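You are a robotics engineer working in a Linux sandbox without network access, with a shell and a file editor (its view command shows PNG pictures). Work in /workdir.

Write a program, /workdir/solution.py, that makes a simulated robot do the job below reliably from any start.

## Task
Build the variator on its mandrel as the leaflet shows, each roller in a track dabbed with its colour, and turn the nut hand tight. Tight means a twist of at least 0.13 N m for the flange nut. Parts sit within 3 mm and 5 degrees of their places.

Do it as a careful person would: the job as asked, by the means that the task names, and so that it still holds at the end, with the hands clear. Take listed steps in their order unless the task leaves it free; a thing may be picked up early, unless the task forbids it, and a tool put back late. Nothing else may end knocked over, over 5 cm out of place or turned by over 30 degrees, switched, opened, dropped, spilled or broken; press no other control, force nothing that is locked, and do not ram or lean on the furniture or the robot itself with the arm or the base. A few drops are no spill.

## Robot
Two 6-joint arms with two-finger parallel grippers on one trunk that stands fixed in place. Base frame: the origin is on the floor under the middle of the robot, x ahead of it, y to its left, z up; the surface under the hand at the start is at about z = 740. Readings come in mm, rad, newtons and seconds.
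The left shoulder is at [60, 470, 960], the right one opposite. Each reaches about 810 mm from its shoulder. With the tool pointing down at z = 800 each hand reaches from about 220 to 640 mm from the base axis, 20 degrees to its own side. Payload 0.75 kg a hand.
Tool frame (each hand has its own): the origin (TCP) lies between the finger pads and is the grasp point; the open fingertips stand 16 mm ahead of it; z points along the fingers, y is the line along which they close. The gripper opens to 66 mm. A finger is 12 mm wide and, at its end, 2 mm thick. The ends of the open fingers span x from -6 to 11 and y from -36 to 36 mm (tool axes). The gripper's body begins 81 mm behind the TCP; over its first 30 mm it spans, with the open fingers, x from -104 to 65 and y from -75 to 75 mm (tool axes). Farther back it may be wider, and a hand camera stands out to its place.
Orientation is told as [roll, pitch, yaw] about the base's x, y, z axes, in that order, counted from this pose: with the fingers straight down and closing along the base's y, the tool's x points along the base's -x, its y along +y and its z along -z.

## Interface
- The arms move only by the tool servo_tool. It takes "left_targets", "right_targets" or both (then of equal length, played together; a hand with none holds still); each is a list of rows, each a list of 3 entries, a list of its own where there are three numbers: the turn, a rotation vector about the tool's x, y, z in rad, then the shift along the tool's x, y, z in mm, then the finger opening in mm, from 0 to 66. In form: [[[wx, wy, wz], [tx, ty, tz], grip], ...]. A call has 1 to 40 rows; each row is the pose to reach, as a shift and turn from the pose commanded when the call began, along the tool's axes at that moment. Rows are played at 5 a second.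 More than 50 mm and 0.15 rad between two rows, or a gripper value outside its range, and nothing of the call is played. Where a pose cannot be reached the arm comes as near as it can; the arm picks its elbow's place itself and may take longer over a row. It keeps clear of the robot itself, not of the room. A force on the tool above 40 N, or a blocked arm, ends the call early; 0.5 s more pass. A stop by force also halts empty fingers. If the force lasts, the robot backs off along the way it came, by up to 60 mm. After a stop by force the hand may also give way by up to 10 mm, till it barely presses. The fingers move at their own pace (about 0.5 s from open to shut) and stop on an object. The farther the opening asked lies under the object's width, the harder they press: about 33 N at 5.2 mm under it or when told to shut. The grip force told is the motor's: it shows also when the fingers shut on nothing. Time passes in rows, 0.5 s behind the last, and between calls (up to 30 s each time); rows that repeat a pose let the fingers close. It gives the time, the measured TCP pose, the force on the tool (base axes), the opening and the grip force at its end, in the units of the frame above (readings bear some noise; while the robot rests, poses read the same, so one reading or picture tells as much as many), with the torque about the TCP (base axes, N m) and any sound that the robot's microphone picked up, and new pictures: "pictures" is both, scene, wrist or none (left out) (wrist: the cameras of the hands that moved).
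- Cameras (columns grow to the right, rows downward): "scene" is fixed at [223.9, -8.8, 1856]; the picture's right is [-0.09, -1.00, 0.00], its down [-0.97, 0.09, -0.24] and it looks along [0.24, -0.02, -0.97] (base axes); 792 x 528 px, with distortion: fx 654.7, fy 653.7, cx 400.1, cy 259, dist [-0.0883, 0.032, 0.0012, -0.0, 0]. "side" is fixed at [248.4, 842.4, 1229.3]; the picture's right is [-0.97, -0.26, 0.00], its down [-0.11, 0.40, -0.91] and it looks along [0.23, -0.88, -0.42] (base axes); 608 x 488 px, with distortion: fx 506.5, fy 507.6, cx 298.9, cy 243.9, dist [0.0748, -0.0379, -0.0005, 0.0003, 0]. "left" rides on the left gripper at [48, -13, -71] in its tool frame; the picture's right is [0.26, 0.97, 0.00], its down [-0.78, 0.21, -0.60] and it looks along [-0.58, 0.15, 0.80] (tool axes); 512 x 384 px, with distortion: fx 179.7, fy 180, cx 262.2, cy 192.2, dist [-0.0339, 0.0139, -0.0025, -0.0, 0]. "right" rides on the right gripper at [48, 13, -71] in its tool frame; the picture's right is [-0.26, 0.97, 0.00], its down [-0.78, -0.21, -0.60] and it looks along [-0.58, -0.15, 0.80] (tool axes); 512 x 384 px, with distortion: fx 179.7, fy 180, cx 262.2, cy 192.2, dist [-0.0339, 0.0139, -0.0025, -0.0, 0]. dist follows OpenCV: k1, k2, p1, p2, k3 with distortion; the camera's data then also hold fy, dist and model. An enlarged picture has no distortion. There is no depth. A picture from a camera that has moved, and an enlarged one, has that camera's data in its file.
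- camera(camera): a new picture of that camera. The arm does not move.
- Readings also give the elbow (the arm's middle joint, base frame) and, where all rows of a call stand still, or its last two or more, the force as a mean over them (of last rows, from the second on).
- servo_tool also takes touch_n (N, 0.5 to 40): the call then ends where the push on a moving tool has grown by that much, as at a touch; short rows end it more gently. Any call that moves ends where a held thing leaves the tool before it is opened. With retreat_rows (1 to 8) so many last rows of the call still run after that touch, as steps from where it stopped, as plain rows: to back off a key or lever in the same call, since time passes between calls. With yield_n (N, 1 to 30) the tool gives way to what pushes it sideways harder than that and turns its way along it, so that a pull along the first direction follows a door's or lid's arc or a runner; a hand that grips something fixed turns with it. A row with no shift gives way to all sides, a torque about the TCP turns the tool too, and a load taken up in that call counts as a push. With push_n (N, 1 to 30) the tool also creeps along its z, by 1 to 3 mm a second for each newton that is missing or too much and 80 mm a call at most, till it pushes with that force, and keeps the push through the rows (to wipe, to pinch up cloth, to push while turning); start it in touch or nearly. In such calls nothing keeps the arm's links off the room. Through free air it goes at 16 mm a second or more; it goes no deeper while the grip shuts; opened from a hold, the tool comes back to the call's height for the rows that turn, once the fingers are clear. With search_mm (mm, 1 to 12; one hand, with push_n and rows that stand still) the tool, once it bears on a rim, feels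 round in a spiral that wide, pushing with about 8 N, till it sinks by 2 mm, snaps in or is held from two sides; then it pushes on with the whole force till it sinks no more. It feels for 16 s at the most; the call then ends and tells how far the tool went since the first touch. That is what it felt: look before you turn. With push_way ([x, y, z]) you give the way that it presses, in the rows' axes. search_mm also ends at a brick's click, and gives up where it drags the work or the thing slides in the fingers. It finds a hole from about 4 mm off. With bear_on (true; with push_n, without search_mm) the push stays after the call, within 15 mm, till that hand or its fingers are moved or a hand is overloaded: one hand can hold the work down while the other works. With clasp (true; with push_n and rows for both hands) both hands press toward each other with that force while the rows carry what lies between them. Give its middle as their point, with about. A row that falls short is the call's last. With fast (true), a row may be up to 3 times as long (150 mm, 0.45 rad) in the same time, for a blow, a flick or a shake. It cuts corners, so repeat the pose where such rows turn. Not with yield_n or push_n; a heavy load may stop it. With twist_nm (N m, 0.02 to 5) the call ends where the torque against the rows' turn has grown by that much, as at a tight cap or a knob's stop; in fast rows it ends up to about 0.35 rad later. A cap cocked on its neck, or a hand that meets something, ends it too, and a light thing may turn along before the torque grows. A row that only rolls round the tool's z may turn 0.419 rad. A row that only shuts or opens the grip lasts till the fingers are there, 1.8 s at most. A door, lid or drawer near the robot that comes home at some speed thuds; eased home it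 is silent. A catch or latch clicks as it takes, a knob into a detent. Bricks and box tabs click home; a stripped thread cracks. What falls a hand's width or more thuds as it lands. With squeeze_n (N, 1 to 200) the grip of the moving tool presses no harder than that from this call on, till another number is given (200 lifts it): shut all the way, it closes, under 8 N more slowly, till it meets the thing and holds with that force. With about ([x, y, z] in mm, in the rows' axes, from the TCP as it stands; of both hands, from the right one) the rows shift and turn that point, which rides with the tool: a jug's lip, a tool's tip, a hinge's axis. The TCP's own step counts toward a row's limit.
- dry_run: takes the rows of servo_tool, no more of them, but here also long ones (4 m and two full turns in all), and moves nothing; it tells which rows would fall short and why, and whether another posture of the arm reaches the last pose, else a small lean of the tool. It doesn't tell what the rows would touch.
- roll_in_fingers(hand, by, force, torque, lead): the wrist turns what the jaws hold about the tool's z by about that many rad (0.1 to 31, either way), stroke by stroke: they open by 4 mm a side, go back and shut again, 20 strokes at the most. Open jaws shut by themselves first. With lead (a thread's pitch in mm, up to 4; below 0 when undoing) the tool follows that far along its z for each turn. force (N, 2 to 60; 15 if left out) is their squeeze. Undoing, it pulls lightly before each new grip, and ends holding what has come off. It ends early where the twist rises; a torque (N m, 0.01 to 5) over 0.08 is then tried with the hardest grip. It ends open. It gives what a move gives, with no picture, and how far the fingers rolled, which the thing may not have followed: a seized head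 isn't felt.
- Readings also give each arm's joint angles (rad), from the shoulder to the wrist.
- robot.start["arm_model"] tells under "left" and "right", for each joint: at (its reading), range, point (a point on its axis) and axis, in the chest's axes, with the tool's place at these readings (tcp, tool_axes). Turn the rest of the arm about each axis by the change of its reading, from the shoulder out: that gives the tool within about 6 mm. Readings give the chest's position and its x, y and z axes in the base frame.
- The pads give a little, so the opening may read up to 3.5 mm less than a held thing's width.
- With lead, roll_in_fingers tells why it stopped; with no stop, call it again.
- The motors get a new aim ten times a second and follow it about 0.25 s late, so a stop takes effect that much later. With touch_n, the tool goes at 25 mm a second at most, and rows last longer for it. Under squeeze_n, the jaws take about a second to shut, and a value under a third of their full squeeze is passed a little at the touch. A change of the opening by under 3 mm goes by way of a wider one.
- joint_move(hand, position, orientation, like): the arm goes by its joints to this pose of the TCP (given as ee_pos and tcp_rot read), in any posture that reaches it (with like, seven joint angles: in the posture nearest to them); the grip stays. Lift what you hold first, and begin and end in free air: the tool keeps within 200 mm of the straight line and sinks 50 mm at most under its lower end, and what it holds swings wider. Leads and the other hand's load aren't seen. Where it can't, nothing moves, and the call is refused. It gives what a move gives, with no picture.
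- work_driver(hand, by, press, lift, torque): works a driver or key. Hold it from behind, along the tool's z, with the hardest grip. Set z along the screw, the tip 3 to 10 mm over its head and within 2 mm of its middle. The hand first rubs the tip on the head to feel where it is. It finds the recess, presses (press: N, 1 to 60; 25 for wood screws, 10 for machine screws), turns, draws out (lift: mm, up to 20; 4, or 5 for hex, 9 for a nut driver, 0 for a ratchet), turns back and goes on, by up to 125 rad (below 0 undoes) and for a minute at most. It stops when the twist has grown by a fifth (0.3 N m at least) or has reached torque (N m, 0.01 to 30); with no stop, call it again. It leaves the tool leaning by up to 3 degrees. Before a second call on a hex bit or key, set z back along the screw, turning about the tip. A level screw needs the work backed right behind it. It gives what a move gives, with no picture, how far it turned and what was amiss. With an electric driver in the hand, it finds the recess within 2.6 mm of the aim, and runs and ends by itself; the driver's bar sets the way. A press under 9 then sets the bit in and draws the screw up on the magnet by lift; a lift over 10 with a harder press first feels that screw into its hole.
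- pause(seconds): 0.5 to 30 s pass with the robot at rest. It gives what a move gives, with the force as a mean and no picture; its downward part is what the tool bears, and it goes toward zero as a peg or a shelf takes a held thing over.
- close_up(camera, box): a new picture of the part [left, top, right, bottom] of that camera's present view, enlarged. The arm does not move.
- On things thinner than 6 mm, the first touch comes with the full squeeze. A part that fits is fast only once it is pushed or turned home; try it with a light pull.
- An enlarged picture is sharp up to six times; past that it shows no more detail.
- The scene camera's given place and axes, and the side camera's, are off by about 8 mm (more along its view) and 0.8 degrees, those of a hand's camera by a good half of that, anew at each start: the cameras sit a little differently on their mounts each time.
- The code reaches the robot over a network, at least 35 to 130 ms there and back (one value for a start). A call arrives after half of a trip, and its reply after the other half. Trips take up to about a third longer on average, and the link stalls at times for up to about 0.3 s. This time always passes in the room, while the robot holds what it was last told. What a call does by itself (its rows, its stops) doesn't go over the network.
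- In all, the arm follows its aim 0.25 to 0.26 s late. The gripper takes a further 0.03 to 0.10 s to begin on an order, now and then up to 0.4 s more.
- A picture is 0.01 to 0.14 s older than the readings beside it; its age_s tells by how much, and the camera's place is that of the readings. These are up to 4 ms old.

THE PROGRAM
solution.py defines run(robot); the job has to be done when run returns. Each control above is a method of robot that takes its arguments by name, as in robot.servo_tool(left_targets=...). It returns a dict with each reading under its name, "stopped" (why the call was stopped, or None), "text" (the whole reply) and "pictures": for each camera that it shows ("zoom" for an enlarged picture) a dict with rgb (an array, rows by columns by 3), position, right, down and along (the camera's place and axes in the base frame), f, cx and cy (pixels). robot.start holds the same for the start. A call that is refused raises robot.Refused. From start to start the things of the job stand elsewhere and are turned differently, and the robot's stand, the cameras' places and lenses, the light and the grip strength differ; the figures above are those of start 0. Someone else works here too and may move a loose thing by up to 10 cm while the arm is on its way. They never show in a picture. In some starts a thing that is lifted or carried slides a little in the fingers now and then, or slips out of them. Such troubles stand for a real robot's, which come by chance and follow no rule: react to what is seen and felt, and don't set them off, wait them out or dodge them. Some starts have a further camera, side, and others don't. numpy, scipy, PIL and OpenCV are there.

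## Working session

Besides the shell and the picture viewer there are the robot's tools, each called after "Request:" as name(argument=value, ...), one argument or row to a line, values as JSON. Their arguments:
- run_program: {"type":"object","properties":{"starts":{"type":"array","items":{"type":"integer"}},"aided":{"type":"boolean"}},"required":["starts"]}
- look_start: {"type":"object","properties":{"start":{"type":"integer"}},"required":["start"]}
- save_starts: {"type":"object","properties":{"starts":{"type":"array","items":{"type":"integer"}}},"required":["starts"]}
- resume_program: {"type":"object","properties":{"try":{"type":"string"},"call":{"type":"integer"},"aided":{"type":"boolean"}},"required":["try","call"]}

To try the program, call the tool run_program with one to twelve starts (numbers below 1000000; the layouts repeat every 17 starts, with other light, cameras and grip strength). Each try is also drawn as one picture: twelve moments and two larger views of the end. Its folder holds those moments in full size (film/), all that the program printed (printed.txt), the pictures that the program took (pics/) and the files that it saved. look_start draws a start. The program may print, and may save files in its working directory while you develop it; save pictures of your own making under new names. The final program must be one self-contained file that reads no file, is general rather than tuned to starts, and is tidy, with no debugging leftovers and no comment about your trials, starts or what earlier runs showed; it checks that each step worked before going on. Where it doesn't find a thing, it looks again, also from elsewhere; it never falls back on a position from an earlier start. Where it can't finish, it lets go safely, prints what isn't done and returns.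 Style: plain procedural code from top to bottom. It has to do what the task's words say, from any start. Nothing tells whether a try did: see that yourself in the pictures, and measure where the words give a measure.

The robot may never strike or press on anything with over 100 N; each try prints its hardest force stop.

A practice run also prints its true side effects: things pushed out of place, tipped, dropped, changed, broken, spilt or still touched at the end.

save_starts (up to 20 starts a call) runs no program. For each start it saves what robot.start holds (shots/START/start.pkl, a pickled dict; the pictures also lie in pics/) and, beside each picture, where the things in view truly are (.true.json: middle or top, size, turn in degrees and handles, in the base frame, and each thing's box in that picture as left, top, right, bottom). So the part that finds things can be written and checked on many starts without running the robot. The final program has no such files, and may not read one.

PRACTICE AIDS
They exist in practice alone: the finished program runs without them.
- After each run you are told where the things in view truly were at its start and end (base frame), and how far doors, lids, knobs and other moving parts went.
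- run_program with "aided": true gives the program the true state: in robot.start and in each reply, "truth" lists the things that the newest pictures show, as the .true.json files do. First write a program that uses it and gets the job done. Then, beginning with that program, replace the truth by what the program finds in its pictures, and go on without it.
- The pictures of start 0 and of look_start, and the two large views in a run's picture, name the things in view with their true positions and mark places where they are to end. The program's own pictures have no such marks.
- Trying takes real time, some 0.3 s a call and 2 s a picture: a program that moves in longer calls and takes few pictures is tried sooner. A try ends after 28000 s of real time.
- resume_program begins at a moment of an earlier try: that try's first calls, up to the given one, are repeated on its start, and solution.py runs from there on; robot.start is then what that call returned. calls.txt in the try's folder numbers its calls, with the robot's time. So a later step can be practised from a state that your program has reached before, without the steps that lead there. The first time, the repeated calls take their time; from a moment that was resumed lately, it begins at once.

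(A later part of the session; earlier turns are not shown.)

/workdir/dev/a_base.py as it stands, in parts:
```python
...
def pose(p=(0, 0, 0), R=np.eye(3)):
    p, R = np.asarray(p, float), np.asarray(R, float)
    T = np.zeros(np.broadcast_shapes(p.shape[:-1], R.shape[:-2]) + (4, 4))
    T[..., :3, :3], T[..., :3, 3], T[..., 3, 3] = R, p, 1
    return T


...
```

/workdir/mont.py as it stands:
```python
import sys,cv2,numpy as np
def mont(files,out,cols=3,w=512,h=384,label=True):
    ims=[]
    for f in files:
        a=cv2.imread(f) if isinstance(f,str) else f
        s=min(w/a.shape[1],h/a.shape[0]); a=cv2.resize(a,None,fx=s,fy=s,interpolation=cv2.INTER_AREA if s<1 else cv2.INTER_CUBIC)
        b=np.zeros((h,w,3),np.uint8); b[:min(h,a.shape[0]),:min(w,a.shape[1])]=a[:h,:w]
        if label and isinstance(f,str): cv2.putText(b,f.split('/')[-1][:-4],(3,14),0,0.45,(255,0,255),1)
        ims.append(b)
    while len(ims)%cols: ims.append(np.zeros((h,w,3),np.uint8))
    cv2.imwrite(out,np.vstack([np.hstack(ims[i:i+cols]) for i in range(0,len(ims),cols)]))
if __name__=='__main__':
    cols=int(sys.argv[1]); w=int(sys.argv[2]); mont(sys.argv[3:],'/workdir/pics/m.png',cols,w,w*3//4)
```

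Request:
run_program(
  starts=[26,27,28,29,30,31,32,33],
  aided=true,
)

```text
start 26: the program ran to its end; ended at 74 s after 74 calls; force stops 0; side effects: none; picture: runs/014_start26/film.png
truly, at the start (base frame, mm): variator mandrel middle [632.0, 138.0, 809.0], turned -57.0 degrees; copper shim middle [467.0, 437.0, 758.0], turned -85.0 degrees; pulley boss middle [397.0, 506.0, 752.0], turned -172.0 degrees; red restrictor ring middle [479.0, 297.0, 759.0], turned -85.0 degrees; sliding pulley face middle [429.0, 188.0, 762.0], turned 174.0 degrees; yellow roller middle [448.0, -68.0, 758.0], turned -180.0 degrees; blue roller middle [493.0, -68.0, 758.0], turned -180.0 degrees; yellow roller middle [448.0, -116.0, 758.0], turned -180.0 degrees; blue roller middle [493.0, -116.0, 758.0], turned -180.0 degrees; yellow roller middle [448.0, -164.0, 758.0], turned -180.0 degrees; blue roller middle [493.0, -164.0, 758.0], turned -180.0 degrees; ramp plate middle [593.0, -36.0, 758.0], turned -164.0 degrees; nylon slider middle [538.0, -263.0, 747.0], turned -154.0 degrees; nylon slider middle [492.0, -298.0, 747.0], turned 116.0 degrees; nylon slider middle [424.0, 81.0, 747.0], turned 64.0 degrees; starter gear middle [598.0, -206.0, 758.0], turned -90.0 degrees
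truly, at the end (base frame, mm): variator mandrel middle [632.0, 138.0, 809.0], turned -57.0 degrees; copper shim middle [467.0, 437.0, 758.0], turned -85.0 degrees; pulley boss middle [397.0, 506.0, 752.0], turned -172.0 degrees; red restrictor ring middle [479.0, 297.0, 759.0], turned -85.0 degrees; sliding pulley face middle [429.0, 188.0, 762.0], turned 174.0 degrees; yellow roller middle [448.0, -68.0, 758.0], turned -180.0 degrees; blue roller middle [493.0, -68.0, 758.0], turned -180.0 degrees; yellow roller middle [448.0, -116.0, 758.0], turned -180.0 degrees; blue roller middle [493.0, -116.0, 758.0], turned -180.0 degrees; yellow roller middle [448.0, -164.0, 758.0], turned -180.0 degrees; blue roller middle [493.0, -164.0, 758.0], turned -180.0 degrees; ramp plate middle [593.0, -36.0, 758.0], turned -164.0 degrees; nylon slider middle [538.0, -263.0, 747.0], turned -154.0 degrees; nylon slider middle [492.0, -298.0, 747.0], turned 116.0 degrees; nylon slider middle [424.0, 81.0, 747.0], turned 64.0 degrees; starter gear middle [598.0, -206.0, 758.0], turned -90.0 degrees

start 27: the program ran to its end; ended at 77 s after 74 calls; force stops 0; side effects: none; picture: runs/014_start27/film.png
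truly, at the start (base frame, mm): variator mandrel middle [382.0, 126.0, 809.0], turned -6.0 degrees; copper shim middle [382.0, 478.0, 758.0], turned -99.0 degrees; pulley boss middle [488.0, 468.0, 772.0], turned 18.0 degrees; red restrictor ring middle [360.0, 340.0, 759.0], turned -99.0 degrees; sliding pulley face middle [567.0, 295.0, 771.0], turned 80.0 degrees; yellow roller middle [332.0, -105.0, 758.0], turned -177.0 degrees; blue roller middle [377.0, -103.0, 758.0], turned -177.0 degrees; yellow roller middle [335.0, -153.0, 758.0], turned -177.0 degrees; blue roller middle [380.0, -151.0, 758.0], turned -177.0 degrees; yellow roller middle [337.0, -201.0, 758.0], turned -177.0 degrees; blue roller middle [382.0, -199.0, 758.0], turned -177.0 degrees; ramp plate middle [480.0, -125.0, 764.0], turned -87.0 degrees; nylon slider middle [513.0, -13.0, 747.0], turned 0.0 degrees; nylon slider middle [640.0, -260.0, 747.0], turned 157.0 degrees; nylon slider middle [655.0, -177.0, 747.0], turned -63.0 degrees; starter gear middle [489.0, -235.0, 758.0], turned -87.0 degrees
truly, at the end (base frame, mm): variator mandrel middle [382.0, 126.0, 809.0], turned -6.0 degrees; copper shim middle [382.0, 478.0, 758.0], turned -99.0 degrees; pulley boss middle [488.0, 468.0, 772.0], turned 18.0 degrees; red restrictor ring middle [360.0, 340.0, 759.0], turned -99.0 degrees; sliding pulley face middle [567.0, 295.0, 771.0], turned 80.0 degrees; yellow roller middle [332.0, -105.0, 758.0], turned -177.0 degrees; blue roller middle [377.0, -103.0, 758.0], turned -177.0 degrees; yellow roller middle [335.0, -153.0, 758.0], turned -177.0 degrees; blue roller middle [380.0, -151.0, 758.0], turned -177.0 degrees; yellow roller middle [337.0, -201.0, 758.0], turned -177.0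 degrees; blue roller middle [382.0, -199.0, 758.0], turned -177.0 degrees; ramp plate middle [480.0, -125.0, 764.0], turned -87.0 degrees; nylon slider middle [513.0, -13.0, 747.0], turned 0.0 degrees; nylon slider middle [640.0, -260.0, 747.0], turned 157.0 degrees; nylon slider middle [655.0, -177.0, 747.0], turned -63.0 degrees; starter gear middle [489.0, -235.0, 758.0], turned -87.0 degrees

start 28: the program ran to its end; ended at 81 s after 74 calls; force stops 0; side effects: none; picture: runs/014_start28/film.png
truly, at the start (base frame, mm): variator mandrel middle [466.0, 61.0, 809.0], turned -17.0 degrees; copper shim middle [432.0, 393.0, 758.0], turned -97.0 degrees; pulley boss middle [340.0, 331.0, 763.0], turned 107.0 degrees; red restrictor ring middle [415.0, 254.0, 759.0], turned -97.0 degrees; sliding pulley face middle [615.0, 313.0, 771.0], turned 6.0 degrees; yellow roller middle [398.0, -118.0, 758.0], turned 180.0 degrees; blue roller middle [443.0, -118.0, 758.0], turned 180.0 degrees; yellow roller middle [398.0, -166.0, 758.0], turned 180.0 degrees; blue roller middle [443.0, -166.0, 758.0], turned 180.0 degrees; yellow roller middle [398.0, -214.0, 758.0], turned 180.0 degrees; blue roller middle [443.0, -214.0, 758.0], turned 180.0 degrees; ramp plate middle [691.0, -292.0, 754.0], turned -115.0 degrees; nylon slider middle [342.0, -99.0, 747.0], turned 114.0 degrees; nylon slider middle [616.0, -62.0, 749.0], turned -45.0 degrees; nylon slider middle [434.0, -66.0, 746.0], turned -104.0 degrees; starter gear middle [548.0, -256.0, 758.0], turned -90.0 degrees
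truly, at the end (base frame, mm): variator mandrel middle [466.0, 61.0, 809.0], turned -17.0 degrees; copper shim middle [432.0, 393.0, 758.0], turned -97.0 degrees; pulley boss middle [340.0, 331.0, 763.0], turned 107.0 degrees; red restrictor ring middle [415.0, 254.0, 759.0], turned -97.0 degrees; sliding pulley face middle [615.0, 313.0, 771.0], turned 6.0 degrees; yellow roller middle [398.0, -118.0, 758.0], turned 180.0 degrees; blue roller middle [443.0, -118.0, 758.0], turned 180.0 degrees; yellow roller middle [398.0, -166.0, 758.0], turned 180.0 degrees; blue roller middle [443.0, -166.0, 758.0], turned 180.0 degrees; yellow roller middle [398.0, -214.0, 758.0], turned 180.0 degrees; blue roller middle [443.0, -214.0, 758.0], turned 180.0 degrees; ramp plate middle [691.0, -292.0, 754.0], turned -115.0 degrees; nylon slider middle [342.0, -99.0, 747.0], turned 114.0 degrees; nylon slider middle [616.0, -62.0, 749.0], turned -45.0 degrees; nylon slider middle [434.0, -66.0, 746.0], turned -104.0 degrees; starter gear middle [548.0, -256.0, 758.0], turned -90.0 degrees

start 29: the program ran to its end; ended at 81 s after 74 calls; force stops 0; side effects: none; picture: runs/014_start29/film.png
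truly, at the start (base frame, mm): variator mandrel middle [330.0, 91.0, 809.0], turned -6.0 degrees; copper shim middle [367.0, 386.0, 758.0], turned -92.0 degrees; pulley boss middle [520.0, 399.0, 772.0], turned -4.0 degrees; red restrictor ring middle [362.0, 246.0, 759.0], turned -92.0 degrees; sliding pulley face middle [525.0, 219.0, 771.0], turned -161.0 degrees; yellow roller middle [332.0, -151.0, 758.0], turned -179.0 degrees; blue roller middle [377.0, -150.0, 758.0], turned -179.0 degrees; yellow roller middle [333.0, -199.0, 758.0], turned -179.0 degrees; blue roller middle [378.0, -198.0, 758.0], turned -179.0 degrees; yellow roller middle [334.0, -247.0, 758.0], turned -179.0 degrees; blue roller middle [379.0, -246.0, 758.0], turned -179.0 degrees; ramp plate middle [341.0, -389.0, 749.0], turned 15.0 degrees; nylon slider middle [286.0, -6.0, 747.0], turned -31.0 degrees; nylon slider middle [567.0, -233.0, 756.0], turned -114.0 degrees; nylon slider middle [603.0, -22.0, 747.0], turned 140.0 degrees; starter gear middle [484.0, -287.0, 758.0], turned -89.0 degrees
truly, at the end (base frame, mm): variator mandrel middle [330.0, 91.0, 809.0], turned -6.0 degrees; copper shim middle [367.0, 386.0, 758.0], turned -92.0 degrees; pulley boss middle [520.0, 399.0, 772.0], turned -4.0 degrees; red restrictor ring middle [362.0, 246.0, 759.0], turned -92.0 degrees; sliding pulley face middle [525.0, 219.0, 771.0], turned -161.0 degrees; yellow roller middle [332.0, -151.0, 758.0], turned -179.0 degrees; blue roller middle [377.0, -150.0, 758.0], turned -179.0 degrees; yellow roller middle [333.0, -199.0, 758.0], turned -179.0 degrees; blue roller middle [378.0, -198.0, 758.0], turned -179.0 degrees; yellow roller middle [334.0, -247.0, 758.0], turned -179.0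 degrees; blue roller middle [379.0, -246.0, 758.0], turned -179.0 degrees; ramp plate middle [341.0, -389.0, 749.0], turned 15.0 degrees; nylon slider middle [286.0, -6.0, 747.0], turned -31.0 degrees; nylon slider middle [567.0, -233.0, 756.0], turned -114.0 degrees; nylon slider middle [603.0, -22.0, 747.0], turned 140.0 degrees; starter gear middle [484.0, -287.0, 758.0], turned -89.0 degrees

start 30: the program ran to its end; ended at 77 s after 74 calls; force stops 0; side effects: none; picture: runs/014_start30/film.png
truly, at the start (base frame, mm): variator mandrel middle [358.0, 22.0, 809.0], turned 1.0 degrees; copper shim middle [381.0, 330.0, 758.0], turned -101.0 degrees; pulley boss middle [413.0, 234.0, 772.0], turned 172.0 degrees; red restrictor ring middle [353.0, 193.0, 759.0], turned -101.0 degrees; sliding pulley face middle [550.0, 175.0, 771.0], turned 56.0 degrees; yellow roller middle [347.0, -152.0, 758.0], turned 172.0 degrees; blue roller middle [391.0, -158.0, 758.0], turned 172.0 degrees; yellow roller middle [340.0, -199.0, 758.0], turned 172.0 degrees; blue roller middle [384.0, -206.0, 758.0], turned 172.0 degrees; yellow roller middle [333.0, -247.0, 758.0], turned 172.0 degrees; blue roller middle [377.0, -253.0, 758.0], turned 172.0 degrees; ramp plate middle [488.0, -201.0, 764.0], turned -98.0 degrees; nylon slider middle [631.0, -281.0, 747.0], turned -13.0 degrees; nylon slider middle [411.0, -277.0, 756.0], turned 29.0 degrees; nylon slider middle [564.0, -288.0, 756.0], turned -177.0 degrees; starter gear middle [475.0, -310.0, 758.0], turned -98.0 degrees
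truly, at the end (base frame, mm): variator mandrel middle [358.0, 22.0, 809.0], turned 1.0 degrees; copper shim middle [381.0, 330.0, 758.0], turned -101.0 degrees; pulley boss middle [413.0, 234.0, 772.0], turned 172.0 degrees; red restrictor ring middle [353.0, 193.0, 759.0], turned -101.0 degrees; sliding pulley face middle [550.0, 175.0, 771.0], turned 56.0 degrees; yellow roller middle [347.0, -152.0, 758.0], turned 172.0 degrees; blue roller middle [391.0, -158.0, 758.0], turned 172.0 degrees; yellow roller middle [340.0, -199.0, 758.0], turned 172.0 degrees; blue roller middle [384.0, -206.0, 758.0], turned 172.0 degrees; yellow roller middle [333.0, -247.0, 758.0], turned 172.0 degrees; blue roller middle [377.0, -253.0, 758.0], turned 172.0 degrees; ramp plate middle [488.0, -201.0, 764.0], turned -98.0 degrees; nylon slider middle [631.0, -281.0, 747.0], turned -13.0 degrees; nylon slider middle [411.0, -277.0, 756.0], turned 29.0 degrees; nylon slider middle [564.0, -288.0, 756.0], turned -177.0 degrees; starter gear middle [475.0, -310.0, 758.0], turned -98.0 degrees

start 31: the program ran to its end; ended at 74 s after 74 calls; force stops 0; side effects: none; picture: runs/014_start31/film.png
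truly, at the start (base frame, mm): variator mandrel middle [566.0, 46.0, 809.0], turned -171.0 degrees; copper shim middle [433.0, 355.0, 758.0], turned -90.0 degrees; pulley boss middle [341.0, 357.0, 763.0], turned 31.0 degrees; red restrictor ring middle [432.0, 215.0, 759.0], turned -90.0 degrees; sliding pulley face middle [550.0, 402.0, 770.0], turned -109.0 degrees; yellow roller middle [398.0, -168.0, 758.0], turned -180.0 degrees; blue roller middle [443.0, -168.0, 758.0], turned -180.0 degrees; yellow roller middle [398.0, -216.0, 758.0], turned -180.0 degrees; blue roller middle [443.0, -216.0, 758.0], turned -180.0 degrees; yellow roller middle [398.0, -264.0, 758.0], turned -180.0 degrees; blue roller middle [443.0, -264.0, 758.0], turned -180.0 degrees; ramp plate middle [627.0, -208.0, 758.0], turned 10.0 degrees; nylon slider middle [437.0, -356.0, 747.0], turned -91.0 degrees; nylon slider middle [585.0, -91.0, 747.0], turned -136.0 degrees; nylon slider middle [631.0, -72.0, 747.0], turned 44.0 degrees; starter gear middle [548.0, -306.0, 758.0], turned -90.0 degrees
truly, at the end (base frame, mm): variator mandrel middle [566.0, 46.0, 809.0], turned -171.0 degrees; copper shim middle [433.0, 355.0, 758.0], turned -90.0 degrees; pulley boss middle [341.0, 357.0, 763.0], turned 31.0 degrees; red restrictor ring middle [432.0, 215.0, 759.0], turned -90.0 degrees; sliding pulley face middle [550.0, 402.0, 770.0], turned -109.0 degrees; yellow roller middle [398.0, -168.0, 758.0], turned -180.0 degrees; blue roller middle [443.0, -168.0, 758.0], turned -180.0 degrees; yellow roller middle [398.0, -216.0, 758.0], turned -180.0 degrees; blue roller middle [443.0, -216.0, 758.0], turned -180.0 degrees; yellow roller middle [398.0, -264.0, 758.0], turned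 -180.0 degrees; blue roller middle [443.0, -264.0, 758.0], turned -180.0 degrees; ramp plate middle [627.0, -208.0, 758.0], turned 10.0 degrees; nylon slider middle [437.0, -356.0, 747.0], turned -91.0 degrees; nylon slider middle [585.0, -91.0, 747.0], turned -136.0 degrees; nylon slider middle [631.0, -72.0, 747.0], turned 44.0 degrees; starter gear middle [548.0, -306.0, 758.0], turned -90.0 degrees

start 32: the program ran to its end; ended at 77 s after 74 calls; force stops 0; side effects: none; picture: runs/014_start32/film.png
truly, at the start (base frame, mm): variator mandrel middle [463.0, 112.0, 809.0], turned -90.0 degrees; copper shim middle [367.0, 480.0, 758.0], turned -94.0 degrees; pulley boss middle [308.0, 34.0, 763.0], turned -38.0 degrees; red restrictor ring middle [357.0, 341.0, 759.0], turned -94.0 degrees; sliding pulley face middle [514.0, 310.0, 771.0], turned -5.0 degrees; yellow roller middle [362.0, -94.0, 758.0], turned 180.0 degrees; blue roller middle [407.0, -94.0, 758.0], turned 180.0 degrees; yellow roller middle [362.0, -142.0, 758.0], turned 180.0 degrees; blue roller middle [407.0, -142.0, 758.0], turned 180.0 degrees; yellow roller middle [362.0, -190.0, 758.0], turned 180.0 degrees; blue roller middle [407.0, -190.0, 758.0], turned 180.0 degrees; ramp plate middle [389.0, -338.0, 749.0], turned 144.0 degrees; nylon slider middle [332.0, -151.0, 756.0], turned -169.0 degrees; nylon slider middle [288.0, -85.0, 747.0], turned -79.0 degrees; nylon slider middle [414.0, 11.0, 747.0], turned 60.0 degrees; starter gear middle [512.0, -232.0, 758.0], turned -90.0 degrees
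truly, at the end (base frame, mm): variator mandrel middle [463.0, 112.0, 809.0], turned -90.0 degrees; copper shim middle [367.0, 480.0, 758.0], turned -94.0 degrees; pulley boss middle [308.0, 34.0, 763.0], turned -38.0 degrees; red restrictor ring middle [357.0, 341.0, 759.0], turned -94.0 degrees; sliding pulley face middle [514.0, 310.0, 771.0], turned -5.0 degrees; yellow roller middle [362.0, -94.0, 758.0], turned 180.0 degrees; blue roller middle [407.0, -94.0, 758.0], turned 180.0 degrees; yellow roller middle [362.0, -142.0, 758.0], turned 180.0 degrees; blue roller middle [407.0, -142.0, 758.0], turned 180.0 degrees; yellow roller middle [362.0, -190.0, 758.0], turned 180.0 degrees; blue roller middle [407.0, -190.0, 758.0], turned 180.0 degrees; ramp plate middle [389.0, -338.0, 749.0], turned 144.0 degrees; nylon slider middle [332.0, -151.0, 756.0], turned -169.0 degrees; nylon slider middle [288.0, -85.0, 747.0], turned -79.0 degrees; nylon slider middle [414.0, 11.0, 747.0], turned 60.0 degrees; starter gear middle [512.0, -232.0, 758.0], turned -90.0 degrees

start 33: the program ran to its end; ended at 80 s after 74 calls; force stops 0; side effects: none; picture: runs/014_start33/film.png
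truly, at the start (base frame, mm): variator mandrel middle [529.0, -37.0, 809.0], turned -68.0 degrees; copper shim middle [392.0, 278.0, 758.0], turned -89.0 degrees; pulley boss middle [393.0, 352.0, 763.0], turned -21.0 degrees; red restrictor ring middle [394.0, 138.0, 759.0], turned -89.0 degrees; sliding pulley face middle [564.0, 267.0, 771.0], turned -99.0 degrees; yellow roller middle [329.0, -241.0, 758.0], turned -175.0 degrees; blue roller middle [374.0, -237.0, 758.0], turned -175.0 degrees; yellow roller middle [333.0, -289.0, 758.0], turned -175.0 degrees; blue roller middle [378.0, -285.0, 758.0], turned -175.0 degrees; yellow roller middle [337.0, -337.0, 758.0], turned -175.0 degrees; blue roller middle [382.0, -333.0, 758.0], turned -175.0 degrees; ramp plate middle [616.0, -336.0, 754.0], turned -79.0 degrees; nylon slider middle [567.0, -184.0, 756.0], turned 102.0 degrees; nylon slider middle [413.0, -63.0, 747.0], turned -64.0 degrees; nylon slider middle [366.0, -135.0, 747.0], turned -112.0 degrees; starter gear middle [490.0, -366.0, 758.0], turned -85.0 degrees
truly, at the end (base frame, mm): variator mandrel middle [529.0, -37.0, 809.0], turned -68.0 degrees; copper shim middle [392.0, 278.0, 758.0], turned -89.0 degrees; pulley boss middle [393.0, 352.0, 763.0], turned -21.0 degrees; red restrictor ring middle [394.0, 138.0, 759.0], turned -89.0 degrees; sliding pulley face middle [564.0, 267.0, 771.0], turned -99.0 degrees; yellow roller middle [329.0, -241.0, 758.0], turned -175.0 degrees; blue roller middle [374.0, -237.0, 758.0], turned -175.0 degrees; yellow roller middle [333.0, -289.0, 758.0], turned -175.0 degrees; blue roller middle [378.0, -285.0, 758.0], turned -175.0 degrees; yellow roller middle [337.0, -337.0, 758.0], turned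 -175.0 degrees; blue roller middle [382.0, -333.0, 758.0], turned -175.0 degrees; ramp plate middle [616.0, -336.0, 754.0], turned -79.0 degrees; nylon slider middle [567.0, -184.0, 756.0], turned 102.0 degrees; nylon slider middle [413.0, -63.0, 747.0], turned -64.0 degrees; nylon slider middle [366.0, -135.0, 747.0], turned -112.0 degrees; starter gear middle [490.0, -366.0, 758.0], turned -85.0 degrees
```

```bash
cd /workdir
R=runs/014_start28; ls $R | head -3;  python3 mont.py 5 400 $(ls $R/v0*.png | sed -n '5,14p;18,27p')
```

```text
calls.txt
film
film.png
```

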